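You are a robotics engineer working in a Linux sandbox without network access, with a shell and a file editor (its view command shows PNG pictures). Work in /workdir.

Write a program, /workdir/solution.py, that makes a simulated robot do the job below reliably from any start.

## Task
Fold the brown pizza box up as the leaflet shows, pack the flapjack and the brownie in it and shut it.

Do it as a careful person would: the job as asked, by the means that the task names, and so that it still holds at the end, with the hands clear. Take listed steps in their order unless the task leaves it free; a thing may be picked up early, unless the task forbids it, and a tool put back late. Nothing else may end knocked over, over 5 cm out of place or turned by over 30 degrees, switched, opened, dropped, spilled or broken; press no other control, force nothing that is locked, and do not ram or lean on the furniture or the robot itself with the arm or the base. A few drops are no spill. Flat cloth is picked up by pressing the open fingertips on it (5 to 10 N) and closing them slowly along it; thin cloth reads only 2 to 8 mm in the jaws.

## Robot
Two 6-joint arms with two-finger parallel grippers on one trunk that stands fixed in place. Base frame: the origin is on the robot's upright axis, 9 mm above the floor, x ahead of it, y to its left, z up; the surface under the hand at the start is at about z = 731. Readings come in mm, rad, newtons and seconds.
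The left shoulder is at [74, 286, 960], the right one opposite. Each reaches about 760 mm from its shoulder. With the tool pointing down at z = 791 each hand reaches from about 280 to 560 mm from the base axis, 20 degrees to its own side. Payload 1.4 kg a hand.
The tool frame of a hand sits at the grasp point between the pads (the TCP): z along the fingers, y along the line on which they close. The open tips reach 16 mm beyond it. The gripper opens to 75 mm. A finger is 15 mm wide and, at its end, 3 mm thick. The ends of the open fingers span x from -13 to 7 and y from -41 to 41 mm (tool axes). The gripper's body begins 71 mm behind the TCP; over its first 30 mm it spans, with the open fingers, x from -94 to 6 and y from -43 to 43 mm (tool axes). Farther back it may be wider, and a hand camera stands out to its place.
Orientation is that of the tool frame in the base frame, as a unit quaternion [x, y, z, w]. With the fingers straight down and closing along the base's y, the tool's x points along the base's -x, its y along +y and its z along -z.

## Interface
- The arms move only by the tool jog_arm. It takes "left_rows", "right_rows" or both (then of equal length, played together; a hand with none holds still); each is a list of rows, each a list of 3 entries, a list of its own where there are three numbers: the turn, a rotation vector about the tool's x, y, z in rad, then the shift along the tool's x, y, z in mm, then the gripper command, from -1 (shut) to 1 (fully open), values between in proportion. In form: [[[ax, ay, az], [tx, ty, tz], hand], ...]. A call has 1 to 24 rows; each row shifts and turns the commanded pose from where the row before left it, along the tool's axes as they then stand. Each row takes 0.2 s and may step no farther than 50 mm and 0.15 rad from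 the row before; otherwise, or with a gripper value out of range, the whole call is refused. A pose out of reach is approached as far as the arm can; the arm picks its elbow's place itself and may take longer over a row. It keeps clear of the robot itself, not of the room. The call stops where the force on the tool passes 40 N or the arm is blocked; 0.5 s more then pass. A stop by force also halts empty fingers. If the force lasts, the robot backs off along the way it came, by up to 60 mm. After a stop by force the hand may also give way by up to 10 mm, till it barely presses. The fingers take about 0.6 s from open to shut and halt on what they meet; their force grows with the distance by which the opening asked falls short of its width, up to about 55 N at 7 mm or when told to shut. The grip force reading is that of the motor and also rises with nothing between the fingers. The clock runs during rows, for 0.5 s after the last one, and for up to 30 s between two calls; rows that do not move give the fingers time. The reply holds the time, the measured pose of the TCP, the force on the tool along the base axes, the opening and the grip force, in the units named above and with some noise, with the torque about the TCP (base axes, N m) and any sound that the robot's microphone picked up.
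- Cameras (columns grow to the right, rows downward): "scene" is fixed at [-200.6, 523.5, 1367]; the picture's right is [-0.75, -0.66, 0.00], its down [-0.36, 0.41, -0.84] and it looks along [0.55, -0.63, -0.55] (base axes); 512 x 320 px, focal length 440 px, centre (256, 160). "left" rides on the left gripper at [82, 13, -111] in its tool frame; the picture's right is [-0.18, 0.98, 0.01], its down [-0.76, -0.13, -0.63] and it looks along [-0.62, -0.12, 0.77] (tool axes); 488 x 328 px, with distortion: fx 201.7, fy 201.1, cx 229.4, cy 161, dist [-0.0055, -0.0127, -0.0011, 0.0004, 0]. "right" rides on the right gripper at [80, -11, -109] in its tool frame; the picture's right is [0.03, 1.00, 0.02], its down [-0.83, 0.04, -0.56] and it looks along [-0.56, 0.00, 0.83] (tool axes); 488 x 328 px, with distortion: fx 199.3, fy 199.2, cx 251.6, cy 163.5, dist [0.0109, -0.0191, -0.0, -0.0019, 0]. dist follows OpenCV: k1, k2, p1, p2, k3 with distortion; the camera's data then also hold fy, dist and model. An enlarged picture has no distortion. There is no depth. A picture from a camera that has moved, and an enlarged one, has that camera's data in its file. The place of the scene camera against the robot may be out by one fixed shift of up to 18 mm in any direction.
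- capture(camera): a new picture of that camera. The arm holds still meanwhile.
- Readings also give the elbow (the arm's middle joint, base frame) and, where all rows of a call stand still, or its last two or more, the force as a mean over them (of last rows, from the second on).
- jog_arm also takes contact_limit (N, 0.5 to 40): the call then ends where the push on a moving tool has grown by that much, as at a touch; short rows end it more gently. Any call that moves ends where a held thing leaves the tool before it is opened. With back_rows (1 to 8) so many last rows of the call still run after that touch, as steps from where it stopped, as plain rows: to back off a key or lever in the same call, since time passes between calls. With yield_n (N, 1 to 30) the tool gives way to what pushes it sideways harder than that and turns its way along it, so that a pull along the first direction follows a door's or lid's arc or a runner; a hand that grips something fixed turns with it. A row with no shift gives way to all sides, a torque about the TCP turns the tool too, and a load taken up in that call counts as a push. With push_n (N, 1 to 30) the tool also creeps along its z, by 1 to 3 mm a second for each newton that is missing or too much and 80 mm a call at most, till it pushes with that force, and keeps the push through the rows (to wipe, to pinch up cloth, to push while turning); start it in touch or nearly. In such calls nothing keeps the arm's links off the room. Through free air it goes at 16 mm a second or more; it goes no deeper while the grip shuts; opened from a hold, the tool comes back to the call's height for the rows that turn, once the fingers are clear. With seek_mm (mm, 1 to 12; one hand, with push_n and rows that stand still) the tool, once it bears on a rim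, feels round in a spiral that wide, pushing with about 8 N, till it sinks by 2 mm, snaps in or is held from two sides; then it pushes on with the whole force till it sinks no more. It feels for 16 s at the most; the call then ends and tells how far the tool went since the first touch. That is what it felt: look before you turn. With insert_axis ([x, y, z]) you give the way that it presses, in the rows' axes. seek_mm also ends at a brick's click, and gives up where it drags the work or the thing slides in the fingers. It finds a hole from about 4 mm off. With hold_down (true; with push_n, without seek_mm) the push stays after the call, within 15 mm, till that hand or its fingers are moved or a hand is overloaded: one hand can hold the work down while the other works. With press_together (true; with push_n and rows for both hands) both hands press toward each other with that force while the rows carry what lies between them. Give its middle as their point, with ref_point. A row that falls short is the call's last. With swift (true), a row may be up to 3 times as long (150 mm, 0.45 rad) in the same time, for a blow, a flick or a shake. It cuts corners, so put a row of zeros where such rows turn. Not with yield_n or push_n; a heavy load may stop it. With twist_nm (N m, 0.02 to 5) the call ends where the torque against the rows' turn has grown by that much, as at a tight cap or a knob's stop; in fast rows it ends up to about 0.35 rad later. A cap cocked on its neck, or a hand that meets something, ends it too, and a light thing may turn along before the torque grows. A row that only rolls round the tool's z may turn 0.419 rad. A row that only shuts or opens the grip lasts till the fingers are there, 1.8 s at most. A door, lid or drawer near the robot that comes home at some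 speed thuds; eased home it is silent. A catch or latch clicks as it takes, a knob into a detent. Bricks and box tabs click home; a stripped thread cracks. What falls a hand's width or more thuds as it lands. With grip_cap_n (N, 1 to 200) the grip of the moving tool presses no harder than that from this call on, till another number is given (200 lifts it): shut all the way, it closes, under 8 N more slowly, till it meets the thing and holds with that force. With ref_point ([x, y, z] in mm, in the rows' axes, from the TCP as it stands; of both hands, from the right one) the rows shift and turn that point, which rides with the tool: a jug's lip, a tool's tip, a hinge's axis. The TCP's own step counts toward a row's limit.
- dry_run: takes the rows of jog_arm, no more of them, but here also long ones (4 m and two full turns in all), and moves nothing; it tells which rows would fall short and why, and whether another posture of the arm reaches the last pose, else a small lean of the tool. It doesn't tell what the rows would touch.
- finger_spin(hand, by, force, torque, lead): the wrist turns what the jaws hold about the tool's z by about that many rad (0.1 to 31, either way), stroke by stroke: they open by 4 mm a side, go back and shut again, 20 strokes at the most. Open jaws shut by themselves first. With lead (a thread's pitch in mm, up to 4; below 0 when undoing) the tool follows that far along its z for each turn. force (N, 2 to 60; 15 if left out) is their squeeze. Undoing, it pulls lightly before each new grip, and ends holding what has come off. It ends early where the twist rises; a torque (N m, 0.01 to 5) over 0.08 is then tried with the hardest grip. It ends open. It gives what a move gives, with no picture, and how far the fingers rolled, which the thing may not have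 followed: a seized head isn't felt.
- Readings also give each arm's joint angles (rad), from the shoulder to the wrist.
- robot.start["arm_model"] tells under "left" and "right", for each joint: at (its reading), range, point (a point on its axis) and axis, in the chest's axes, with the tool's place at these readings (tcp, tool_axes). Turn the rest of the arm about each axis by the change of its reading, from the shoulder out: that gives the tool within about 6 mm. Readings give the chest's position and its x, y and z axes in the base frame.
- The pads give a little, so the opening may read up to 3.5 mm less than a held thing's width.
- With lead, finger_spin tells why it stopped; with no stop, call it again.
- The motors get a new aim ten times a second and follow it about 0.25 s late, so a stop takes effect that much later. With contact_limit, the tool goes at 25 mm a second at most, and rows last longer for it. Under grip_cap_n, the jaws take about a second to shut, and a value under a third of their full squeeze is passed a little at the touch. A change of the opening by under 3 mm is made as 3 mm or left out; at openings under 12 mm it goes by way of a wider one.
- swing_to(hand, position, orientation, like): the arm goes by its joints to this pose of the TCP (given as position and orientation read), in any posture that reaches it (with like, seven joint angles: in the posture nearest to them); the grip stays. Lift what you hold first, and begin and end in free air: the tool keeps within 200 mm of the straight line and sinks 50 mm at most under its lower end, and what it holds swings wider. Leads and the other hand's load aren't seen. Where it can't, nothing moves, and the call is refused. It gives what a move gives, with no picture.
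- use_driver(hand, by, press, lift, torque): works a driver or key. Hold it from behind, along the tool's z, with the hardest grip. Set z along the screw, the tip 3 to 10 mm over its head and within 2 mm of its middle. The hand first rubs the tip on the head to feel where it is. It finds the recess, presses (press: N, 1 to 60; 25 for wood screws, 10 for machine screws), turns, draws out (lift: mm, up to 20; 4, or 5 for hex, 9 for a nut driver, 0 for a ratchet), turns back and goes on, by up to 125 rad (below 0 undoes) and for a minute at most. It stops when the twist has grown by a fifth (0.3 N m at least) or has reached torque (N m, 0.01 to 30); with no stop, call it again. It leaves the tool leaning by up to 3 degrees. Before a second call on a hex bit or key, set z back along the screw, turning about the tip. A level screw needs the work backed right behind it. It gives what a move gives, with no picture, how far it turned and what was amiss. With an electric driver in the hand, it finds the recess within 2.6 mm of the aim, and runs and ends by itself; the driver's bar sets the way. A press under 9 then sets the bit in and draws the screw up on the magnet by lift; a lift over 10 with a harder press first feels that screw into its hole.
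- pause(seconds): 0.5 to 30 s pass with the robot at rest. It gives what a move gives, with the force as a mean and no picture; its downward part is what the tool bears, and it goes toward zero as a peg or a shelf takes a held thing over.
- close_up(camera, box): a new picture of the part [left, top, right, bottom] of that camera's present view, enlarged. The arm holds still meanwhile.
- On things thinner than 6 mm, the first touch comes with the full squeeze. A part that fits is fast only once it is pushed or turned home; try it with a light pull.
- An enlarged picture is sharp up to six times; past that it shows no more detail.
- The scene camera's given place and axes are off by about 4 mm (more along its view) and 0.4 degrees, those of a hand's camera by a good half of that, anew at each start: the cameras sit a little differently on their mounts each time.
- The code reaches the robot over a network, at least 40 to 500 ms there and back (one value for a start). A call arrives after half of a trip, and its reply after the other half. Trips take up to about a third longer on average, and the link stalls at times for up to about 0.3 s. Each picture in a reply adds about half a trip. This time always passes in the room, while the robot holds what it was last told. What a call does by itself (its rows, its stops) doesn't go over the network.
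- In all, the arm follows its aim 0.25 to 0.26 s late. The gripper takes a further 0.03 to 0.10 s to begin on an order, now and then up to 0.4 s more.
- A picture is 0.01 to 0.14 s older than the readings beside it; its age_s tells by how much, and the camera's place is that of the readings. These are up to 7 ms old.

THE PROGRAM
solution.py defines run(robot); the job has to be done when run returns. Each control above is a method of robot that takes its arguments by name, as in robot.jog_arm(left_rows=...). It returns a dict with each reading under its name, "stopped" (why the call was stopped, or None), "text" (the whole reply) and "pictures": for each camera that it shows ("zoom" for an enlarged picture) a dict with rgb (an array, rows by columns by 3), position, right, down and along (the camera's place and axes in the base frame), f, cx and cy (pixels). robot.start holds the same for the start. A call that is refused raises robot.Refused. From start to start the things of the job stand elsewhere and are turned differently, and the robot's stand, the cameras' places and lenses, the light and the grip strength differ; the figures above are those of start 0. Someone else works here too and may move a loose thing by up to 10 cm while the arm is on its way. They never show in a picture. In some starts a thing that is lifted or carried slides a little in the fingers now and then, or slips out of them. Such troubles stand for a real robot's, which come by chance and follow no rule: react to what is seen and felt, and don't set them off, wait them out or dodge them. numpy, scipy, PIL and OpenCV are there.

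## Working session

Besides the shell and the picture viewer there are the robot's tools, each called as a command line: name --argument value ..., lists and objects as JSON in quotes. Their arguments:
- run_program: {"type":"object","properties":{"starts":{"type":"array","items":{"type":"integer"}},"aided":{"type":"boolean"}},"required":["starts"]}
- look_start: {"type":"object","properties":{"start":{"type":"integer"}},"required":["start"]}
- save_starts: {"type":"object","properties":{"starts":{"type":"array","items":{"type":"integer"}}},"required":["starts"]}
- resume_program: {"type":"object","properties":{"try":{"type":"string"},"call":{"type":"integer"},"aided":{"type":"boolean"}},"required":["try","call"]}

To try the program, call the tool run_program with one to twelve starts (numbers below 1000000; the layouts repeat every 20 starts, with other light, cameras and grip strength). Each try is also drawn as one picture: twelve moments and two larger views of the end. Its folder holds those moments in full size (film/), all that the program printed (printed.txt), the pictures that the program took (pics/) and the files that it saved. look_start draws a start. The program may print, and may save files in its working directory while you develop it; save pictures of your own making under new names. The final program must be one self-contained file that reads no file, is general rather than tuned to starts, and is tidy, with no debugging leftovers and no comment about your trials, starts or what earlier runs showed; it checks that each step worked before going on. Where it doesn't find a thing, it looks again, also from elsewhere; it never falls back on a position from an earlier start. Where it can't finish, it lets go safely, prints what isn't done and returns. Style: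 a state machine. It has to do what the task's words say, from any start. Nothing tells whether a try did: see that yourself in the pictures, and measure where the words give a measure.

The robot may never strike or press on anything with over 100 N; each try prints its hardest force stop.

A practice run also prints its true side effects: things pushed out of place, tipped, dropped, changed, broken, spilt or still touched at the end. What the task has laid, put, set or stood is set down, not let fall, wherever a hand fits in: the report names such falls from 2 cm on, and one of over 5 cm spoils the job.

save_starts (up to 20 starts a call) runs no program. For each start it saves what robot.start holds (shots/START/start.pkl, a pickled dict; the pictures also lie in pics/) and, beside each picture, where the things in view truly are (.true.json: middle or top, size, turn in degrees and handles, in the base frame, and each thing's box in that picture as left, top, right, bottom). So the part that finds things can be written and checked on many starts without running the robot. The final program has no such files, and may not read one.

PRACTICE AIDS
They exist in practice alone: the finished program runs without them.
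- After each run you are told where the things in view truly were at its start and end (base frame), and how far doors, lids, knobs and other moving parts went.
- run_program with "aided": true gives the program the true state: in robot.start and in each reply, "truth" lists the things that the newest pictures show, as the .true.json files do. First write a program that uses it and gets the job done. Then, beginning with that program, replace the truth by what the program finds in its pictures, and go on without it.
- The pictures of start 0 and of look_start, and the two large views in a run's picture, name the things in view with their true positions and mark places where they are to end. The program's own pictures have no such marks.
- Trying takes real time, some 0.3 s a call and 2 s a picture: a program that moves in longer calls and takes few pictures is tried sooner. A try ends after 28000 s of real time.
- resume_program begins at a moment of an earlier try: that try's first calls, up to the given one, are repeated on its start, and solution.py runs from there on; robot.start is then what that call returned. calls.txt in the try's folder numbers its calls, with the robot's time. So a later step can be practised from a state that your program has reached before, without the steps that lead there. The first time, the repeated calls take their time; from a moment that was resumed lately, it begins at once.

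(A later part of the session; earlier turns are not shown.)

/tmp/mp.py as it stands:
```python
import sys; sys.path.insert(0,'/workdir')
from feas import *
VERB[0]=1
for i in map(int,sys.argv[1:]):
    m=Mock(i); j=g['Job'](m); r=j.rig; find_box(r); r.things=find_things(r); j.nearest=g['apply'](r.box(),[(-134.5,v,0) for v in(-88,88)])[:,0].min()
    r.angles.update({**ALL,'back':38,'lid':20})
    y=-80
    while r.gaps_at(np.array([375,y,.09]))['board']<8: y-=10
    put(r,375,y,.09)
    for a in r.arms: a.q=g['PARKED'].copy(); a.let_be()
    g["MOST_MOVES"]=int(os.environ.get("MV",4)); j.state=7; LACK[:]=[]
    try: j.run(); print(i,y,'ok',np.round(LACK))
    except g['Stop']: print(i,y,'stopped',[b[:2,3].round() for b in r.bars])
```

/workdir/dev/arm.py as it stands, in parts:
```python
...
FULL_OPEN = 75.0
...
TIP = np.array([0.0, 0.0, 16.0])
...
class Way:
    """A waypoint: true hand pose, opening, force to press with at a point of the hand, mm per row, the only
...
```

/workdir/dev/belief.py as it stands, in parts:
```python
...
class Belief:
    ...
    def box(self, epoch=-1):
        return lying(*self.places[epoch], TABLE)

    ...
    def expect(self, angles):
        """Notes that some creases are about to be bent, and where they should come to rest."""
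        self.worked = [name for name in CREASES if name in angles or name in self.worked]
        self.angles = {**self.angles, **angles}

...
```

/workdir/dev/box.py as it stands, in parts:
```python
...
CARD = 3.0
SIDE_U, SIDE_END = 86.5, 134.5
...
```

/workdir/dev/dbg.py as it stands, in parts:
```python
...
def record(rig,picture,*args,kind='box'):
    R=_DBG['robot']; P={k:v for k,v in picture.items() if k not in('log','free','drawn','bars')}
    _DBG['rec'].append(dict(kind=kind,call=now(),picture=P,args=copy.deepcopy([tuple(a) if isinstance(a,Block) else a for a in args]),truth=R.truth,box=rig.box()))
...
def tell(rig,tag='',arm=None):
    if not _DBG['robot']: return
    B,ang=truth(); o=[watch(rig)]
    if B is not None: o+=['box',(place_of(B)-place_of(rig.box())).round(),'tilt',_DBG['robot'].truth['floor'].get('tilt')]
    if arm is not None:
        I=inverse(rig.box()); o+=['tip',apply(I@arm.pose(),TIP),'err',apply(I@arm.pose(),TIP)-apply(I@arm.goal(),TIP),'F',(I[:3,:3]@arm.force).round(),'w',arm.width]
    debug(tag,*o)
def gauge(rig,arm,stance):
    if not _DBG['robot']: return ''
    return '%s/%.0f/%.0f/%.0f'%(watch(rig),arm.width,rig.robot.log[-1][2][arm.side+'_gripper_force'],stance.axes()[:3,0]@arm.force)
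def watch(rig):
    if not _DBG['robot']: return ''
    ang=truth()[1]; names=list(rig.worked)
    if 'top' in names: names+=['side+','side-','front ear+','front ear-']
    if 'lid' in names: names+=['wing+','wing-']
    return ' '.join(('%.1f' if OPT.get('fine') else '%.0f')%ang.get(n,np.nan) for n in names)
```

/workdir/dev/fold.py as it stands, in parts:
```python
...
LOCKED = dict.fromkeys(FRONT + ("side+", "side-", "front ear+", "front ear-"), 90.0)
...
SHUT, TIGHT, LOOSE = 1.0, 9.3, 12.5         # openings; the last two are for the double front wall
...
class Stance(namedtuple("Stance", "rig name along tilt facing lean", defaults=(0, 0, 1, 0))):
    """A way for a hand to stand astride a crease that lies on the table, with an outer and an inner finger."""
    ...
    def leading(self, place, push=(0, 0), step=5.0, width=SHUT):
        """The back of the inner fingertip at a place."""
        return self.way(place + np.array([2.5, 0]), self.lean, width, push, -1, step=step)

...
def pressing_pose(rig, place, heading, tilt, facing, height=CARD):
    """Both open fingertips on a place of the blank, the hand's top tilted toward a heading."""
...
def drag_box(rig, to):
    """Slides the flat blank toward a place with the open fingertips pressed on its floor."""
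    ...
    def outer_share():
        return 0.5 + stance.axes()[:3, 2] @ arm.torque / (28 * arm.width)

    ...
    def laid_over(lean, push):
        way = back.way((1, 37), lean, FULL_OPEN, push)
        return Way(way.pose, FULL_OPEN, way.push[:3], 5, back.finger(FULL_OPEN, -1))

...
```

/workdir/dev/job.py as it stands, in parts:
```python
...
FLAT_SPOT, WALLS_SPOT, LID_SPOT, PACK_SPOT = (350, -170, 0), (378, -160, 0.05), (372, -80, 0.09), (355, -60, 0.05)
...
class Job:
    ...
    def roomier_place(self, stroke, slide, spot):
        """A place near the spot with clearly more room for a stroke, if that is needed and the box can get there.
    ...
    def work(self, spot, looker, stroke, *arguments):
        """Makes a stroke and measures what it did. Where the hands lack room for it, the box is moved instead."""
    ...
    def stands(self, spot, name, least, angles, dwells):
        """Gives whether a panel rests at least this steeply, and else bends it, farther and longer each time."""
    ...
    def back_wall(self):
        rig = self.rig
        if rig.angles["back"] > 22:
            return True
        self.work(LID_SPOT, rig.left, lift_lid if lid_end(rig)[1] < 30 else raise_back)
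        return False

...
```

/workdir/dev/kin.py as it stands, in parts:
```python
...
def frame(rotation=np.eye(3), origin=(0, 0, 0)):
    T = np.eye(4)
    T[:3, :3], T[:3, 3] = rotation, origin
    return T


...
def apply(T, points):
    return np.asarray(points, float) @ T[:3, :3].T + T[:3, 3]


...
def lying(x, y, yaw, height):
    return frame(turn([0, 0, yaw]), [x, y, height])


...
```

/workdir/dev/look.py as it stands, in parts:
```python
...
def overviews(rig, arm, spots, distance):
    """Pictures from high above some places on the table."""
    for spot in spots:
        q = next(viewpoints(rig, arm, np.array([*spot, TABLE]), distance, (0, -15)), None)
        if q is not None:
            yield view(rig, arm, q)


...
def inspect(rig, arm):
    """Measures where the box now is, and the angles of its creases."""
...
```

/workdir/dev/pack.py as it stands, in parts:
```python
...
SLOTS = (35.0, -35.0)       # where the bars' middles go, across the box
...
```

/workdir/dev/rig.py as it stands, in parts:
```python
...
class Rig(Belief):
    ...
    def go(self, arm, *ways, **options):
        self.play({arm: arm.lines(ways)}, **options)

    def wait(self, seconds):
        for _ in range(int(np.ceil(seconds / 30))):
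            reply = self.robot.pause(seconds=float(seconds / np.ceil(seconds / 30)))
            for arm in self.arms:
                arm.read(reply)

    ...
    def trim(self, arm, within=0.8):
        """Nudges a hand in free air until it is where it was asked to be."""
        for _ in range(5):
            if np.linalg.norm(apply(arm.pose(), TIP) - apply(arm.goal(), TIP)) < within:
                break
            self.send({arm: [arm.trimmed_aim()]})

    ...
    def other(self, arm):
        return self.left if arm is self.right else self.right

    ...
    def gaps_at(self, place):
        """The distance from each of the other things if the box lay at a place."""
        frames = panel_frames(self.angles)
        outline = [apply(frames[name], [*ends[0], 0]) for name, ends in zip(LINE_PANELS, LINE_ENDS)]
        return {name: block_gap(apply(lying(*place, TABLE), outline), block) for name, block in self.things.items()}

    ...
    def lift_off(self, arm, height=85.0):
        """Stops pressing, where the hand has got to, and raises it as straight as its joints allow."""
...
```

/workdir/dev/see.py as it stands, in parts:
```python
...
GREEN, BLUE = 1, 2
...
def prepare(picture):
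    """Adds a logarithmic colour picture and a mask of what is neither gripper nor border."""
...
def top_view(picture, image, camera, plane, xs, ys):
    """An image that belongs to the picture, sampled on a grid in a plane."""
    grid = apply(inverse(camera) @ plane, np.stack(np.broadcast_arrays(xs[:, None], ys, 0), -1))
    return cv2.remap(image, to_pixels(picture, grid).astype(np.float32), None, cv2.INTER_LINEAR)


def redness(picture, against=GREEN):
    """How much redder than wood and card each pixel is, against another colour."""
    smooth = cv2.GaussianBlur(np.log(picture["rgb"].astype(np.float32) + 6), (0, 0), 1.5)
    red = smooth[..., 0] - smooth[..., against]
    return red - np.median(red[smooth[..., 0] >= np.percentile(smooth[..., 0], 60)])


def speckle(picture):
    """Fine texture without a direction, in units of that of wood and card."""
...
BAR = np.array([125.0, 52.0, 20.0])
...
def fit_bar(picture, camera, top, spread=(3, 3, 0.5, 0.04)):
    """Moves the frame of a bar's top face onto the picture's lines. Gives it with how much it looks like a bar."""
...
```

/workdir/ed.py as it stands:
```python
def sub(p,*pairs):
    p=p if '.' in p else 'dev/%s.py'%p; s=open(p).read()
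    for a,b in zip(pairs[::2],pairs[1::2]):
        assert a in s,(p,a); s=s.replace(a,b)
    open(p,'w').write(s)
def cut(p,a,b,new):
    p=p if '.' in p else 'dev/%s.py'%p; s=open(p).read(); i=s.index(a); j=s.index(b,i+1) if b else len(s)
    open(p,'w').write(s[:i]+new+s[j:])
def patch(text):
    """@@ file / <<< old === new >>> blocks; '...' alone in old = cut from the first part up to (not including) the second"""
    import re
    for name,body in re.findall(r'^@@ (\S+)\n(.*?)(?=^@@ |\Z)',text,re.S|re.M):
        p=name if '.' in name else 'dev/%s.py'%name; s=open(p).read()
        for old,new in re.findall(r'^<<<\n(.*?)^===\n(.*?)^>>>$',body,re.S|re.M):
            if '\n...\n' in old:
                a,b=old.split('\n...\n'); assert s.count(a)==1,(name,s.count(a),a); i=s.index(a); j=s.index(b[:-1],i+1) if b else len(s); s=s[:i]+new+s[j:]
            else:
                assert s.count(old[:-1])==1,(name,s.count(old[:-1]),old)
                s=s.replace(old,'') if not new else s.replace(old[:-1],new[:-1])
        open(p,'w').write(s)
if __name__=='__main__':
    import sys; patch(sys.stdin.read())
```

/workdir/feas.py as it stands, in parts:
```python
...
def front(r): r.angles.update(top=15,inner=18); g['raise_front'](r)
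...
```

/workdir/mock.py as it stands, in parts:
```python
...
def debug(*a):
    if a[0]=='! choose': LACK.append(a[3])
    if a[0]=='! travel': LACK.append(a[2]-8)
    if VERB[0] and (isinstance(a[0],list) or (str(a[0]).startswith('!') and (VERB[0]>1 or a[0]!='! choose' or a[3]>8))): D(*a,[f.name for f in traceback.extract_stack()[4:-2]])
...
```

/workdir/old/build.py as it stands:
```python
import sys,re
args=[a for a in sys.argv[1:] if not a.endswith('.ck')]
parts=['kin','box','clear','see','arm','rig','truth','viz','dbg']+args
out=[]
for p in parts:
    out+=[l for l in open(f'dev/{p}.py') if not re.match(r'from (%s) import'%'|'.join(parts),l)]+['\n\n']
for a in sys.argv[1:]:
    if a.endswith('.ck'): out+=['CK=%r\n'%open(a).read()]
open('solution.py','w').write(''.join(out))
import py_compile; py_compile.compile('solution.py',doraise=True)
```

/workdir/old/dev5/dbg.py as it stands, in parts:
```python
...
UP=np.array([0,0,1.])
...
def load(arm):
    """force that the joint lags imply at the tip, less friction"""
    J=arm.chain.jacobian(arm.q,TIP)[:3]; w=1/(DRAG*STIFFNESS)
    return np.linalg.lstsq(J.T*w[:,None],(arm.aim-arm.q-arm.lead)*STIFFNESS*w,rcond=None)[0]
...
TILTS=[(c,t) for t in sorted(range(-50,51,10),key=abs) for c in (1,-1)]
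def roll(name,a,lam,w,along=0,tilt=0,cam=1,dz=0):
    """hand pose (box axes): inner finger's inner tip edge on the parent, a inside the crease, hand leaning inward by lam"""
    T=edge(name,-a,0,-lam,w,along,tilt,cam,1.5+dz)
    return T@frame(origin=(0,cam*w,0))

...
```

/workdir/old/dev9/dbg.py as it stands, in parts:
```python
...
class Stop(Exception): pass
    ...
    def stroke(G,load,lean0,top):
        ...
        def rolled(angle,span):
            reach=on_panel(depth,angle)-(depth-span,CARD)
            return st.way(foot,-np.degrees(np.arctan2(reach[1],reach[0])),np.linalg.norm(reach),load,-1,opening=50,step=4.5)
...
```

View /workdir/my/t.png

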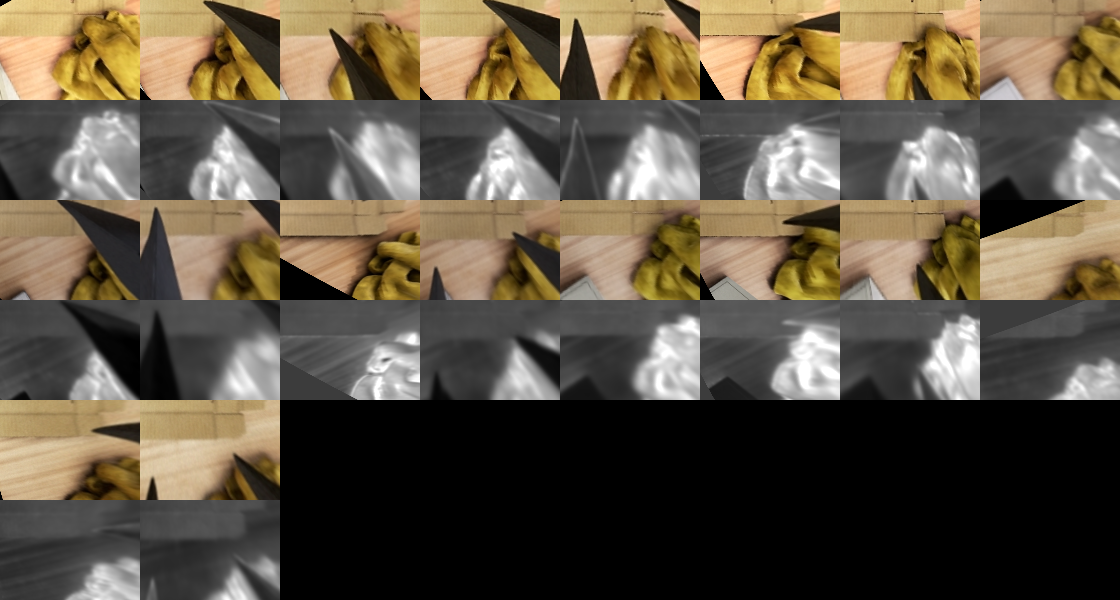

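```bash
cd /workdir && export OMP_NUM_THREADS=1 && python3 ed.py <<'E'
@@ fold
<<<
def stances(rig, name, alongs=(0,), leans=(0,)):
    return [Stance(rig, name, along, tilt, facing, lean)
            for tilt, lean, along, facing in product(TILTS, leans, alongs, (1, -1))]
===
def stances(rig, name, alongs=(0,), leans=(0,), tilts=TILTS):
    return [Stance(rig, name, along, tilt, facing, lean)
            for tilt, lean, along, facing in product(tilts, leans, alongs, (1, -1))]
>>>
<<<
def take_stand(rig, arm, plan, options, places, force, angles=None, brace=0):
...
    holder = rig.other(arm)
===
def take_stand(rig, arm, plan, options, places, force, angles=None):
    """Brings the working hand over its first waypoint and has the other one press the box down at one of the
    places, out of the way of the panels at these angles. Gives the option that was chosen."""
    def hold(option):
        return [Way(pressing_pose(rig, *option), 50, -force * UP, touch=()), Way(pressing_pose(rig, *option, 85), 50)]

>>>
<<<
def pinch_side(rig, name, to):
===
def pull_off_cloth(rig, along):
    """Pinches the cloth just beyond the blank's far edge and draws it off, while the other hand holds the blank."""
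    arm = rig.right

    def at(option, out, height, opening, force=0):
        pose = pressing_pose(rig, (SIDE_END + out, along), *option, height)
        return Way(pose, opening, -force * UP, 4, touch=("cloth",))

    def plan(option):
        return [at(option, 8, 0, FULL_OPEN, 7), at(option, 52, 6, SHUT), at(option, 52, 100, FULL_OPEN)]

    options = list(product((180, 160, 200, 140, 220), (0, 15, 30), (1, -1)))
    option = take_stand(rig, arm, plan, options, [(-45, 60), (-45, 120), (-100, 60)], 18)
    rig.go(arm, at(option, 8, 0, FULL_OPEN), at(option, 8, 0, FULL_OPEN, 7), grip_cap_n=30)
    rig.go(arm, *[at(option, 8, 0, opening, 7) for opening in (55, 35, 15, 0)], rest=4)
    tell(rig, 'cloth', arm)  #DEV
    rig.go(arm, at(option, 14, 6, 0), at(option, 52, 6, 0))
    rig.trim(arm, 5)
    tell(rig, 'pulled', arm)  #DEV
    rig.go(arm, at(option, 52, 6, FULL_OPEN), rest=4)
    rig.lift_off(arm, 100)
    rig.lift_off(rig.left)


def pinch_side(rig, name, to):
>>>
<<<
    for lean in (2.4, 3.0, 1.8, 2.4):
===
    for lean, squeeze in ((2.4, 14), (3.0, 17), (1.8, 20), (2.4, 17)):
        squeeze = OPT.get('caps', [squeeze])[0]; OPT.update({'caps': np.roll(OPT['caps'], -1).tolist()} if 'caps' in OPT else {})  #DEV
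>>>
<<<
        span = arm.width
        log += [gauge(rig, arm, stance), '%.2f' % outer_share()]  #DEV
        for more in (0.7, 1.3, 1.9, 2.5):
===
        span = caught = arm.width
        log += [gauge(rig, arm, stance), '%.2f' % outer_share()]  #DEV
        for more in (0.7, 1.2, 1.7):
>>>
<<<
            if outer_share() > 0.85:
===
            if outer_share() > 0.78:
>>>
<<<
                rig.go(arm, rolled(stance, angle, span, closed))
===
                rig.go(arm, rolled(stance, angle, span, closed), grip_cap_n=squeeze if angle > 10 else 13)
>>>
<<<
        debug("pry", name, *log, "rest", watch(rig))  #DEV
        if span > depth + 1 and reached == to_angle:
            return rig.expect({name: 18})
===
        debug("pry", name, *log, "cap", squeeze, "rest", watch(rig))  #DEV
        if span > depth + 1 and reached == to_angle:
            return rig.expect({name: 18})
        edge = max(edge + min(caught - 70, 0), depth) if caught > 62 else depth + 6
>>>
<<<
    one backs the box meanwhile, then pushes the flap in behind the front wall, and the lid is pressed home."""
===
    one backs the box meanwhile, then pushes the flap in behind the front wall, and the lid is pressed home.
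    Gives whether it was felt to go all the way down."""
>>>
<<<
                                      closing, stances(rig, "back", leans=(66, 58)))
===
                                      closing, stances(rig, "back", (0, -20), (66, 58), (0, 10, -10, 15)))
>>>
<<<
    rig.expect({"back": 88, "lid": 93, "flap": 85})
    rig.go(left, backing
===
    rig.expect({"back": 42, "lid": 50, "flap": rig.angles["flap"]})
    rig.go(left, backing
>>>
<<<
front.leading((15, 58)))
===
front.leading((42, 58)))
>>>
<<<
    tell(rig, 'home', right)  #DEV
===
    tell(rig, 'home', right)  #DEV
    short = (apply(right.pose(), TIP) - apply(laid_over(8, (0, 0)).pose, TIP))[2]
    debug('short', round(short, 1))  #DEV
    if short < 10:
        rig.expect({"back": 88, "lid": 93, "flap": 85})
>>>
<<<
    rig.lift_off(left, 110)
    rig.wait(5)
===
    rig.lift_off(left, 110)
    rig.wait(5)
    return short < 3.5
>>>
@@ look
<<<
def find_things(rig):
===
def cloth_on_blank(rig):
    """Where along the flat blank's far edge the yellow cloth lies over it, if it does."""
    picture = next(overviews(rig, rig.right, apply(rig.box(), [(50, 90, 0), (0, 50, 0)])[:, :2], 300))
    us, vs = np.arange(SIDE_END - 14, SIDE_END - 6, 2.0), np.arange(-130, 136, 2.0)
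    yellow = top_view(picture, redness(picture, BLUE) * picture["free"], rig.right.pose() @ rig.right.lens,
                      rig.box() @ frame(origin=6 * UP), us, vs)
    record(rig, picture, rig.right.pose() @ rig.right.lens, kind='things')  #DEV
    covered = vs[yellow.min(0) > 0.6]
    debug('cloth on', len(covered), covered[:1], covered[-1:])  #DEV
    return np.median(covered) if len(covered) > 6 else None


def find_things(rig):
>>>
@@ pack
<<<
def bar_way(bar,
===
def bars_show(rig):
    """Whether the rough top of a bar is to be seen in the box, from above its front."""
    picture = next(overviews(rig, rig.left, apply(rig.box(), [(0, 50, 0), (0, 0, 0)])[:, :2], 280))
    camera, plane = rig.left.pose() @ rig.left.lens, rig.box() @ frame(origin=(CARD + BAR[2]) * UP)
    rough = [np.median(top_view(picture, speckle(picture), camera, plane, slot + np.arange(-16.0, 17), np.arange(0.0, 50)))
             for slot in SLOTS]
    record(rig, picture, camera, kind='show'); debug('rough', np.array(rough))  #DEV
    return max(rough) > 2.2


def bar_way(bar,
>>>
@@ job
<<<
        self.state, self.turns, self.upset = 0, 0, False
===
        self.state, self.turns, self.upset, self.pressed_home = 0, 0, False, False
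>>>
<<<
        """Makes a stroke and measures what it did. Where the hands lack room for it, the box is moved instead."""
===
        """Makes a stroke, measures what it did and gives its answer. Where the hands lack room for it,
        the box is moved instead."""
>>>
<<<
        place = self.roomier_place(stroke, slide, spot)
===
        place, answer = self.roomier_place(stroke, slide, spot), None
>>>
<<<
            stroke()
===
            answer = stroke()
>>>
<<<
        inspect(rig, looker if place is None else rig.right)
===
        inspect(rig, looker if place is None else rig.right)
        return answer
>>>
<<<
        ("sides", "fold up the sides"),
===
        ("free", "get the blank clear of the cloth"),
        ("sides", "fold up the sides"),
>>>
<<<
    def sides(self):
...
        return all(self.stands(spot, name, 76
===
    def free(self):
        rig, here = self.rig, self.rig.places[-1]
        if rig.gaps_at(here).get("cloth", np.inf) < -4 and self.strokes[drag_box] < 3:
            self.strokes[drag_box] += 1
            drag_box(rig, here - 42 * rig.box()[:3, 0])
        else:
            along = cloth_on_blank(rig) if self.strokes[drag_box] and self.turns < 7 else None
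            if along is None:
                return True
            pull_off_cloth(rig, along)
        inspect(rig, rig.right)
        return False

    def sides(self):
>>>
<<<
        if rig.angles["back"] > 75 and abs(rig.angles["back"] + rig.angles["lid"] - 182) < 4.5:
            return True
        if self.back_wall():
            self.work(LID_SPOT, rig.left, shut_lid)
===
        level = rig.angles["back"] > 75 and abs(rig.angles["back"] + rig.angles["lid"] - 182) < 3.6
        if level and (self.pressed_home or self.strokes[shut_lid,] > 2) and not bars_show(rig):
            return True
        if self.back_wall():
            self.pressed_home = self.work(LID_SPOT, rig.left, shut_lid)
>>>
E
grep -n "def expect" -A5 dev/belief.py; grep -n "def tell" -A8 dev/dbg.py | cut -c1-260; sed -n '/def trim/,/def follow/p' dev/rig.py; grep -n "STATES\|state" mock.py /tmp/mp.py | cut -c1-140 | head; cat > /tmp/r.py <<'E'
import sys,pickle,glob; sys.path.insert(0,'/workdir/dev')
from look import *
for d in sorted(glob.glob('/workdir/runs/07[01]_*')):
    R=[r for f in sorted(glob.glob(d+'/rec*.pkl'))[-2:] for r in pickle.load(open(f,'rb')) if r['kind']=='shape']
    out=[]
    for r in R[-2:]:
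        if r['ang'].get('back',0)<10: continue
        out.append((round(r['ang']['back']),[round(float(max(np.median(top_view(p,speckle(p),c,frame(origin=23*UP),s+np.arange(-16.,17),np.arange(0.,50))) for s in (35,-35))),1) for p,c in r['views']]))
    print(d[-2:],out,end=' | ')
E
python3 /tmp/r.py
```

```text
30:    def expect(self, angles):
31-        """Notes that some creases are about to be bent, and where they should come to rest."""
32-        self.worked = [name for name in CREASES if name in angles or name in self.worked]
33-        self.angles = {**self.angles, **angles}
34-
35-    def lock(self, angles):
102:def tell(rig,tag='',arm=None):
103-    if not _DBG['robot']: return
104-    B,ang=truth(); o=[watch(rig)]
105-    if B is not None: o+=['box',(place_of(B)-place_of(rig.box())).round(),'tilt',_DBG['robot'].truth['floor'].get('tilt')]
106-    if arm is not None:
107-        I=inverse(rig.box()); o+=['tip',apply(I@arm.pose(),TIP),'err',apply(I@arm.pose(),TIP)-apply(I@arm.goal(),TIP),'F',(I[:3,:3]@arm.force).round(),'w',arm.width]
108-    debug(tag,*o)
109-def gauge(rig,arm,stance):
110-    if not _DBG['robot']: return ''
    def trim(self, arm, within=0.8):
        """Nudges a hand in free air until it is where it was asked to be."""
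        for _ in range(5):
            if np.linalg.norm(apply(arm.pose(), TIP) - apply(arm.goal(), TIP)) < within:
                break
            self.send({arm: [arm.trimmed_aim()]})

    def follow(self, arm, ways, axes, low, high, force, slack=5.0):
/tmp/mp.py:11:    g["MOST_MOVES"]=int(os.environ.get("MV",4)); j.state=7; LACK[:]=[]
26 [(43, [5.0, 4.5]), (90, [1.7, 3.3])] | 28 [(42, [4.6, 5.1]), (90, [1.3, 2.3])] | 30 [(42, [4.0, 4.7]), (88, [1.4, 2.2])] | 31 [(40, [6.4, 5.3]), (90, [1.6, 3.7])] | 34 [(41, [8.1, 4.1]), (88, [1.2, 3.2])] | 37 [(43, [5.9, 5.8]), (90, [1.6, 4.2])] | 38 [] | 40 [(41, [3.4, 2.3]), (90, [1.3, 2.2])] | 43 [(87, [1.2, 0.9]), (88, [1.4, 2.5])] | 45 [(40, [6.0, 3.5]), (88, [1.1, 1.3])] | 49 [(36, [1.4, 1.5])] | 52 [(41, [4.2, 4.2]), (88, [1.3, 2.4])] | 41 [(87, [1.2, 2.8])] | 42 [] | 44 [(41, [7.3, 8.2]), (90, [1.6, 3.2])] | 53 [(42, [3.7, 3.2]), (90, [1.4, 2.3])] | 55 [(43, [4.8, 4.8]), (90, [1.2, 2.2])] | 56 [(40, [5.4, 3.3]), (88, [2.0, 2.8])] | 58 [(42, [3.7, 3.9]), (88, [1.4, 2.3])] | 59 [(43, [4.4, 4.6])] | 61 [(41, [8.4, 6.2]), (90, [1.7, 6.9])] | 67 [] | 69 [(40, [4.5, 2.4]), (88, [1.4, 1.7])] | 72 [(42, [3.5, 3.6]), (88, [1.3, 2.3])] | 
```

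```bash
cd /workdir && export OMP_NUM_THREADS=1 && cat > /tmp/r.py <<'E'
import sys,pickle,glob; sys.path.insert(0,'/workdir/dev')
from look import *
T={0:[],1:[]}
for d in sorted(glob.glob('/workdir/runs/07[01]_*')):
    R=[r for f in sorted(glob.glob(d+'/rec*.pkl'))[-2:] for r in pickle.load(open(f,'rb')) if r['kind']=='shape']
    for r in R[-2:]:
        if r['ang'].get('back',0)<10 or d.endswith('49'): continue
        for p,c in r['views']:
            f=lambda im,q:max(np.percentile(top_view(p,im,c,frame(origin=23*UP),s+np.arange(-16.,17),np.arange(0.,50)),q) for s in (35,-35))
            T[int(r['ang']['back']>70)].append((f(speckle(p),15),f(redness(p),40),max(fit_bar(prepare(p),c,lying(s,-2,np.pi/2,23),(6,4,.5,.04))[1] for s in (35,-35))))
np.set_printoptions(precision=2,suppress=True,linewidth=200)
for k in T: print('shut' if k else 'open',np.percentile(T[k],(0,5,25,50,75,95,100),axis=0).T)
E
python3 /tmp/r.py
```

```text
open [[ 1.74  2.1   2.85  3.42  4.25  6.39  6.6 ]
 [-0.07 -0.03  0.09  0.18  0.29  0.43  0.47]
 [ 0.64  0.77  0.87  0.9   0.93  0.97  0.98]]
shut [[ 0.61  0.83  0.89  0.99  1.12  1.38  2.36]
 [-0.    0.01  0.04  0.06  0.1   0.15  0.18]
 [ 0.14  0.16  0.18  0.2   0.23  0.29  0.33]]
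```

```bash
cd /workdir && export OMP_NUM_THREADS=1 && python3 ed.py <<'E'
@@ pack
<<<
    """Whether the rough top of a bar is to be seen in the box, from above its front."""
...
def bar_way(bar,
===
    """Whether a bar is to be seen in the box, from above its front."""
    picture = next(overviews(rig, rig.left, apply(rig.box(), [(0, 50, 0), (0, 0, 0)])[:, :2], 280))
    tops = [rig.box() @ lying(slot, -2, np.pi / 2, CARD + BAR[2]) for slot in SLOTS]
    scores = [fit_bar(picture, rig.left.pose() @ rig.left.lens, top, (6, 4, 0.5, 0.04))[1] for top in tops]
    debug('show', [round(float(x), 2) for x in scores])  #DEV
    return max(scores) > 0.48


>>>
@@ dbg
<<<
LOCKED if job.state>4 else {}
===
LOCKED if job.state>5 else {}
>>>
E
sed -i 's/j.state=7/j.state=8/' /tmp/mp.py; cat mock.py | cut -c1-220 | tail -32; sed -n 1,30p build.py | cut -c1-200
```

```text
    th={'board':B(ly(*b['centre'][:2],np.radians(b['yaw']),740),np.r_[np.divide(b['size'][:2],2),30])}
    if i in SHIRT: th['cloth']=B(ly(*SHIRT[i],0,740),np.array([72,72,45]))
    if i in LEAF:
        x,y,a=LEAF[i]; half=np.array([60,210,153])
        th['leaflet']=B(ly(x,y,np.radians(a+90),740)@fr(origin=(-96,210,0))@fr(g['turn']([0,np.pi/6,0]))@fr(origin=half*[1,-1,1]),half)
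    return th
def find_bars(rig,n):
    if not hasattr(rig,'bars'): rig.bars=[g['lying'](*b['centre'][:2],np.radians(b['yaw']),770) for b in (rig.robot.T[n] for n in('flapjack','brownie'))]
    assert len(list(g['overviews'](rig,rig.left,[rig.things['board'].pose[:2,3],rig.box()[:2,3]+(0,20)],300)))==2
    for b in rig.bars:
        n=[next(g['viewpoints'](rig,rig.left,b[:3,3],200,sl),None) is not None for sl in ((17,0),(-15,0),(0,))]
        if not all(n): print('near views',n,b[:2,3])
    return sorted(rig.bars,key=lambda b:np.linalg.norm(b[:2,3]-rig.box()[:2,3]))
PU=g['pry_up']
def pry_up(rig,name,a):
    p=rig.places[-1].copy(); PU(rig,name,a); rig.places[-1]=p; rig.angles[name]=18
g['pry_up']=pry_up
PB=g['pack_bar']
def pack_bar(rig,slot,bar): PB(rig,slot,bar); bar[:]=rig.box()@g['lying'](slot,-2,np.pi/2,23)
g.update(find_box=find_box,find_things=find_things,find_bars=find_bars,pack_bar=pack_bar,fit_bar=lambda p,c,b,s:(b,1),find_board=lambda rig:rig.things['board'])
D=g['debug']; LACK=[]
def debug(*a):
    if a[0]=='! choose': LACK.append(a[3])
    if a[0]=='! travel': LACK.append(a[2]-8)
    if VERB[0] and (isinstance(a[0],list) or (str(a[0]).startswith('!') and (VERB[0]>1 or a[0]!='! choose' or a[3]>8))): D(*a,[f.name for f in traceback.extract_stack()[4:-2]])
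g['debug']=debug; g['OPT']['troubles']=0
if __name__=='__main__':
    VERB[0]=1+('-v' in sys.argv)
    for i in filter(str.isdigit,sys.argv[1:]):
        N[0]=0
        try: g['main'](Mock(int(i))); print(i,'ok',N[0]*.2,'s')
        except g['Stop']: print(i,'stopped')
"""build.py [final] [x.ck] [key=value ...] [-o file]"""
import sys,re,ast
args=sys.argv[1:]; final='final' in args
name=args[args.index('-o')+1] if '-o' in args else 'solution.py'
parts=['kin','box','clear','see','arm','belief','rig','look','fold','pack','job']+([] if final else ['truth','viz','dbg'])
TITLES=dict(kin='Poses and kinematics',box='The blank and the cameras',clear='Room for the arms',see='Finding things in pictures',arm='One arm',
  belief='What is known',rig='Both arms',look='Looking',fold='Folding strokes',pack='Packing',job='The job')
imports=set(); out=[]
for p in parts:
    body=[]
    for l in open(f'dev/{p}.py'):
        if re.match(r'from \w+ import \*  #DEV',l) or (final and l.rstrip().endswith('#DEV')): continue
        if re.match(r'(import|from) ',l): imports.add(l); continue
        body.append(l)
    out.append('# '+'-'*4+' %s '%TITLES.get(p,p)+'-'*4+'\n\n'+''.join(body).strip('\n')+'\n')
std=lambda l:not re.search('numpy|scipy|cv2',l)
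key=lambda l:(l.startswith('from'),l)
text=open('dev/head.txt').read()+''.join(sorted(filter(std,imports),key=key))+'\n'+''.join(sorted((l for l in imports if not std(l)),key=key))+'\n\n'+'\n\n'.join(out)
text=re.sub(r'\n\n\n+(?= )','\n\n',text)
for a in args:
    if a.endswith('.ck'): text+='CK=%r\n'%open(a).read(); print('resume at call',re.search(r'(\d+)\.ck',a)[1])
    elif '=' in a:
        k,v=a.split('=',1); text+='OPT[%r]=%r\n'%(k,int(v) if v.isdigit() else v)
ast.parse(text); open(name,'w').write(text)
```

```bash
cd /workdir && export OMP_NUM_THREADS=1 && sed -i "s/^D=g\['debug'\]; LACK=\[\]/ONCE=[110]; g.update(bars_show=lambda rig:False,cloth_on_blank=lambda rig:ONCE.pop() if ONCE else None)\n&/" mock.py && (timeout 280 python3 mock.py 7 -v 2>&1 | cut -c1-150 | sed -n '1,5p;$p') & cd /workdir; export OMP_NUM_THREADS=1; sleep 1; timeout 400 python3 /tmp/mp.py 19 7 18 12 13 4 2>&1 | grep -v folded | cut -c1-150; wait; grep -n "shut" feas.py | cut -c1-200; timeout 250 python3 feas.py shut 2>&1 | tail -40 | cut -c1-170
```

```text
19 -80 ok [0. 1. 1.]
[0] ! place shut_lid [375. -80.   5.] [ 370. -120.    8.] 1.8 4 []
7 -80 ok [1. 0. 0. 2.]
18 -90 ok [0. 2. 4.]
[0] ! place pack_bar [375. -80.   5.] [340. -60.   0.] 9.9 31 []
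[0] ! place pack_bar [340. -61.   0.] None 6.9 31 []
[0] ! choose  [(0, 0, 0)] 9.9 ['pack_bar', 'pack_bar', 'choose']
close: hands 412 trunk 26 margin 0.22 ['work', 'pack_bar', 'pack_bar', 'go']
close: hands 418 trunk 25 margin 0.22 ['work', 'pack_bar', 'pack_bar', 'go']
12 -80 ok [ 0. 10.  0.  0.]
13 -80 ok [0. 1. 1.]
4 -80 ok [0. 1. 1.]
[0] ! choose  [((0, -40), -90, 0, -1)] 0.0 ['drag_box', 'choose']
[0] ! choose  ((180, 15, -1), ((-45, 120), 40, 0, -1)) 0.4 ['pull_off_cloth', 'take_stand', 'choose_both']
[0] ! choose  [('side+', 0, 0, -1, 0)] 0.0 ['<genexpr>', 'stands', 'pry', 'work', 'pry_up', 'pry_up', 'choose']
[0] ! choose  (('side+', -55, 10, -1, 12), ((-45, 60), 65, 15, 1)) 0.8 ['<genexpr>', 'stands', 'work', 'bend_over', 'take_stand', 'choose_both']
[0] ! place pry_up [ 315. -180.  -26.] [ 360. -180.   -8.] 0.6 5 ['<genexpr>', 'stands', 'pry', 'work']
7 ok 1756.0 s
16: 'back':(ALL,back),'shut':({**ALL,'back':33,'lid':22},g['shut_lid'])}
32:    ys=(-50,-80,-95,-110) if any(k in step for k in('lock','wing','flap','back','shut','st')) else (-120,-160,-200,-230)
shut x (335, 350, 365, 380, 395) yaw (-12, 0, 12)
  -50   -   9   1   0   0  |  0   0   0   0   0  |  1   1   1   1   2 
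  -80   -   1   1   0   0  |  0   0   0   0   0  |  1   2   2   2   5 
  -95   3   1   1   0   0  |  0   0   0   1   1  |  2   2   4   9  14 
 -110   1   1   0   0   0  |  0   1   1   1   1  |  5   8  13   -   - 
```

```bash
cd /workdir && python3 build.py turns=18 troubles=12 wall=5000 && cp -r dev old/dev16
```

```text
(no output)
```

run_program --starts '[42,25,22,39,67,87,59,41,20]' --aided true

```text
start 42: the program ran to its end; ended at 2893 s after 2207 calls; force stops 0; side effects: none; picture: runs/072_start42/film.png
truly, at the start (base frame, mm): brown pizza box middle [313.0, -177.0, 744.0], turned -175.0 degrees; flapjack middle [279.0, 183.0, 763.0], turned 91.0 degrees; brown pizza box inside top [313.0, -178.0, 745.0], turned -175.0 degrees; brownie middle [364.0, 166.0, 763.0], turned 86.0 degrees; brown pizza box front wall middle [303.0, -61.0, 744.0], turned to -0.0 degrees (shut 90.0, open 0.0); tray bake board middle [318.0, 190.0, 748.0], turned -97.0 degrees; brown pizza box right side middle [202.0, -186.0, 744.0], turned to 0.0 degrees (shut 90.0, open 0.0); brown pizza box wall top middle [300.0, -34.0, 744.0], turned to -0.0 degrees (shut 90.0, open 0.0); brown pizza box left side middle [423.0, -167.0, 744.0], turned to 0.0 degrees (shut 90.0, open 0.0); brown pizza box right front ear middle [192.0, -69.0, 744.0], turned to -0.0 degrees (shut 90.0, open 0.0); brown pizza box back wall middle [323.0, -292.0, 744.0], turned to -0.0 degrees (shut 90.0, open 0.0); brown pizza box inner wall middle [298.0, -7.0, 744.0], turned to 0.0 degrees (shut 90.0, open 0.0); brown pizza box left front ear middle [413.0, -50.0, 744.0], turned to -0.0 degrees (shut 90.0, open 0.0); brown pizza box right back ear middle [212.0,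 -301.0, 744.0], turned to 0.0 degrees (shut 90.0, open 0.0); brown pizza box left back ear middle [433.0, -282.0, 744.0], turned to 0.0 degrees (shut 90.0, open 0.0); brown pizza box lid middle [332.0, -402.0, 744.0], turned to 0.0 degrees (shut 90.0, open 0.0)
truly, at the end (base frame, mm): brown pizza box inside top [368.0, -76.0, 745.0], turned -175.0 degrees; brown pizza box right back ear middle [317.0, -168.0, 768.0], turned to 89.5 degrees (shut 90.0, open 0.0); brown pizza box back wall middle [377.0, -167.0, 768.0], turned to 87.5 degrees (shut 90.0, open 0.0); tray bake board middle [318.0, 190.0, 748.0], turned -97.0 degrees; box leaflet middle [626.0, -446.0, 875.0], turned -88.0 degrees; brown pizza box lid middle [369.0, -82.0, 789.0], turned to 94.6 degrees (shut 90.0, open 0.0); brown pizza box right lid wing middle [288.0, -86.0, 770.0], turned to 93.6 degrees (shut 90.0, open 0.0); brown pizza box right side middle [282.0, -82.0, 768.0], turned to 89.6 degrees (shut 90.0, open 0.0); brown pizza box left lid wing middle [449.0, -72.0, 770.0], turned to 95.1 degrees (shut 90.0, open 0.0); brown pizza box left side middle [455.0, -67.0, 768.0], turned to 89.6 degrees (shut 90.0, open 0.0); brown pizza box wall top middle [360.0, 13.0, 792.0], turned to 86.5 degrees (shut 90.0, open 0.0); brown pizza box front wall middle [360.0, 17.0, 768.0], turned to 89.4 degrees (shut 90.0, open 0.0); brown pizza box inner wall middle [361.0, 10.0, 769.0], turned to 92.6 degrees (shut 90.0, open 0.0); brown pizza box lid flap middle [361.0, 5.0, 766.0], turned to 85.1 degrees (shut 90.0, open 0.0)
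truly, parts that move: brown pizza box front wall turns from 90 (shut) to 0 (open) degrees: -0 at the start, -0.1 to 94.6 on the way, 89.4 at the end; brown pizza box right side turns from 90 (shut) to 0 (open) degrees: 0 at the start, 0 to 137.3 on the way, 89.6 at the end; brown pizza box wall top turns from 90 (shut) to 0 (open) degrees: -0 at the start, -1 to 87.8 on the way, 86.5 at the end; brown pizza box left side turns from 90 (shut) to 0 (open) degrees: 0 at the start, 0 to 135.7 on the way, 89.6 at the end; brown pizza box right front ear turns from 90 (shut) to 0 (open) degrees: -0 at the start, -5.9 to 144.4 on the way, 89.6 at the end; brown pizza box back wall turns from 90 (shut) to 0 (open) degrees: -0 at the start, -0.2 to 90.5 on the way, 87.5 at the end; brown pizza box inner wall turns from 90 (shut) to 0 (open) degrees: 0 at the start, -0.1 to 121.7 on the way, 92.6 at the end; brown pizza box left front ear turns from 90 (shut) to 0 (open) degrees: -0 at the start, -2.6 to 146.5 on the way, 89.6 at the end
The box is folded, packed and shut.

start 25: the program ran to its end; ended at 3814 s after 2779 calls; force stops 1, the hardest at 47 N; side effects: none; picture: runs/072_start25/film.png
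truly, at the start (base frame, mm): brown pizza box middle [394.0, -174.0, 748.0], turned -169.0 degrees; flapjack middle [276.0, 184.0, 767.0], turned 91.0 degrees; brown pizza box inside top [394.0, -176.0, 750.0], turned -169.0 degrees; brownie middle [376.0, 166.0, 767.0], turned 90.0 degrees; tray bake board middle [326.0, 164.0, 752.0], turned -94.0 degrees; brown pizza box inner wall middle [363.0, -7.0, 748.0], turned to 0.0 degrees (shut 90.0, open 0.0); brown pizza box wall top middle [368.0, -34.0, 748.0], turned to -0.0 degrees (shut 90.0, open 0.0); brown pizza box right side middle [285.0, -195.0, 748.0], turned to 0.0 degrees (shut 90.0, open 0.0); brown pizza box front wall middle [373.0, -61.0, 748.0], turned to -0.0 degrees (shut 90.0, open 0.0); brown pizza box right front ear middle [264.0, -79.0, 748.0], turned to -0.0 degrees (shut 90.0, open 0.0); brown pizza box right back ear middle [306.0, -308.0, 748.0], turned to 0.0 degrees (shut 90.0, open 0.0); brown pizza box left front ear middle [481.0, -39.0, 748.0], turned to -0.0 degrees (shut 90.0, open 0.0); brown pizza box back wall middle [415.0, -288.0, 748.0], turned to -0.0 degrees (shut 90.0, open 0.0); brown pizza box left side middle [503.0, -154.0, 748.0], turned to 0.0 degrees (shut 90.0, open 0.0); brown pizza box left back ear middle [523.0, -267.0, 748.0], turned to 0.0 degrees (shut 90.0, open 0.0); brown pizza box right lid wing middle [337.0, -418.0, 748.0], turned to 0.0 degrees (shut 90.0, open 0.0)
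truly, at the end (base frame, mm): brown pizza box middle [371.0, -86.0, 748.0], turned -176.0 degrees; brown pizza box inside top [371.0, -88.0, 750.0], turned -176.0 degrees; brown pizza box right back ear middle [317.0, -178.0, 773.0], turned to 89.6 degrees (shut 90.0, open 0.0); brown pizza box back wall middle [377.0, -179.0, 773.0], turned to 87.6 degrees (shut 90.0, open 0.0); tray bake board middle [326.0, 164.0, 752.0], turned -94.0 degrees; brown pizza box lid middle [371.0, -93.0, 793.0], turned to 94.6 degrees (shut 90.0, open 0.0); brown pizza box right lid wing middle [291.0, -96.0, 774.0], turned to 97.4 degrees (shut 90.0, open 0.0); brown pizza box right side middle [284.0, -92.0, 773.0], turned to 89.6 degrees (shut 90.0, open 0.0); box leaflet middle [663.0, -456.0, 880.0], turned -89.0 degrees; brown pizza box left lid wing middle [450.0, -85.0, 774.0], turned to 97.1 degrees (shut 90.0, open 0.0); brown pizza box left side middle [456.0, -80.0, 773.0], turned to 91.6 degrees (shut 90.0, open 0.0); brown pizza box wall top middle [364.0, 2.0, 797.0], turned to 85.9 degrees (shut 90.0, open 0.0); brown pizza box lid flap middle [365.0, -6.0, 770.0], turned to 85.1 degrees (shut 90.0, open 0.0); brown pizza box front wall middle [364.0, 5.0, 773.0], turned to 89.4 degrees (shut 90.0, open 0.0); brown pizza box inner wall middle [365.0, -2.0, 773.0], turned to 93.3 degrees (shut 90.0, open 0.0); brown pizza box right front ear middle [307.0, -2.0, 773.0], turned to 89.6 degrees (shut 90.0, open 0.0)
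truly, parts that move: brown pizza box inner wall turns from 90 (shut) to 0 (open) degrees: 0 at the start, -0.1 to 120.1 on the way, 93.3 at the end; brown pizza box wall top turns from 90 (shut) to 0 (open) degrees: -0 at the start, -0.3 to 88.2 on the way, 85.9 at the end; brown pizza box right side turns from 90 (shut) to 0 (open) degrees: 0 at the start, -0.1 to 138.4 on the way, 89.6 at the end; brown pizza box front wall turns from 90 (shut) to 0 (open) degrees: -0 at the start, -0.1 to 96.3 on the way, 89.4 at the end; brown pizza box right front ear turns from 90 (shut) to 0 (open) degrees: -0 at the start, -8.1 to 145.6 on the way, 89.6 at the end; brown pizza box right back ear turns from 90 (shut) to 0 (open) degrees: 0 at the start, -8.1 to 143.5 on the way, 89.6 at the end; brown pizza box left front ear turns from 90 (shut) to 0 (open) degrees: -0 at the start, -2.4 to 145.4 on the way, 89.6 at the end; brown pizza box back wall turns from 90 (shut) to 0 (open) degrees: -0 at the start, -0.5 to 90.5 on the way, 87.6 at the end
While trying to fold up the lid's wings and flap: a move was cut short: stopped in row 9 (right hand): the force on the tool passed its limit at 47 N (the readings are from after the stop); the commanded pose is now the measured one
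While trying to fold up the lid's wings and flap: the hands have no room to work
While trying to fold up the lid's wings and flap: the hands have no room to work
The box is folded, packed and shut.

start 22: the program ran to its end; ended at 4052 s after 3007 calls; force stops 0; side effects: none; picture: runs/072_start22/film.png
truly, at the start (base frame, mm): brown pizza box middle [313.0, -177.0, 744.0], turned -175.0 degrees; flapjack middle [284.0, 199.0, 762.0], turned 91.0 degrees; brown pizza box inside top [313.0, -178.0, 745.0], turned -175.0 degrees; brownie middle [367.0, 166.0, 762.0], turned 86.0 degrees; tray bake board middle [318.0, 190.0, 747.0], turned -97.0 degrees; brown pizza box inner wall middle [298.0, -7.0, 744.0], turned to 0.0 degrees (shut 90.0, open 0.0); brown pizza box wall top middle [300.0, -34.0, 744.0], turned to -0.0 degrees (shut 90.0, open 0.0); brown pizza box front wall middle [303.0, -61.0, 744.0], turned to -0.0 degrees (shut 90.0, open 0.0); brown pizza box left front ear middle [413.0, -50.0, 744.0], turned to -0.0 degrees (shut 90.0, open 0.0); brown pizza box right side middle [202.0, -186.0, 744.0], turned to 0.0 degrees (shut 90.0, open 0.0); brown pizza box left side middle [423.0, -167.0, 744.0], turned to 0.0 degrees (shut 90.0, open 0.0); brown pizza box right front ear middle [192.0, -69.0, 744.0], turned to -0.0 degrees (shut 90.0, open 0.0); brown pizza box back wall middle [323.0, -292.0, 744.0], turned to -0.0 degrees (shut 90.0, open 0.0); brown pizza box right back ear middle [212.0, -301.0, 744.0], turned to 0.0 degrees (shut 90.0, open 0.0); brown pizza box left back ear middle [433.0, -282.0, 744.0], turned to 0.0 degrees (shut 90.0, open 0.0); brown pizza box lid middle [332.0, -402.0, 744.0],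 turned to 0.0 degrees (shut 90.0, open 0.0)
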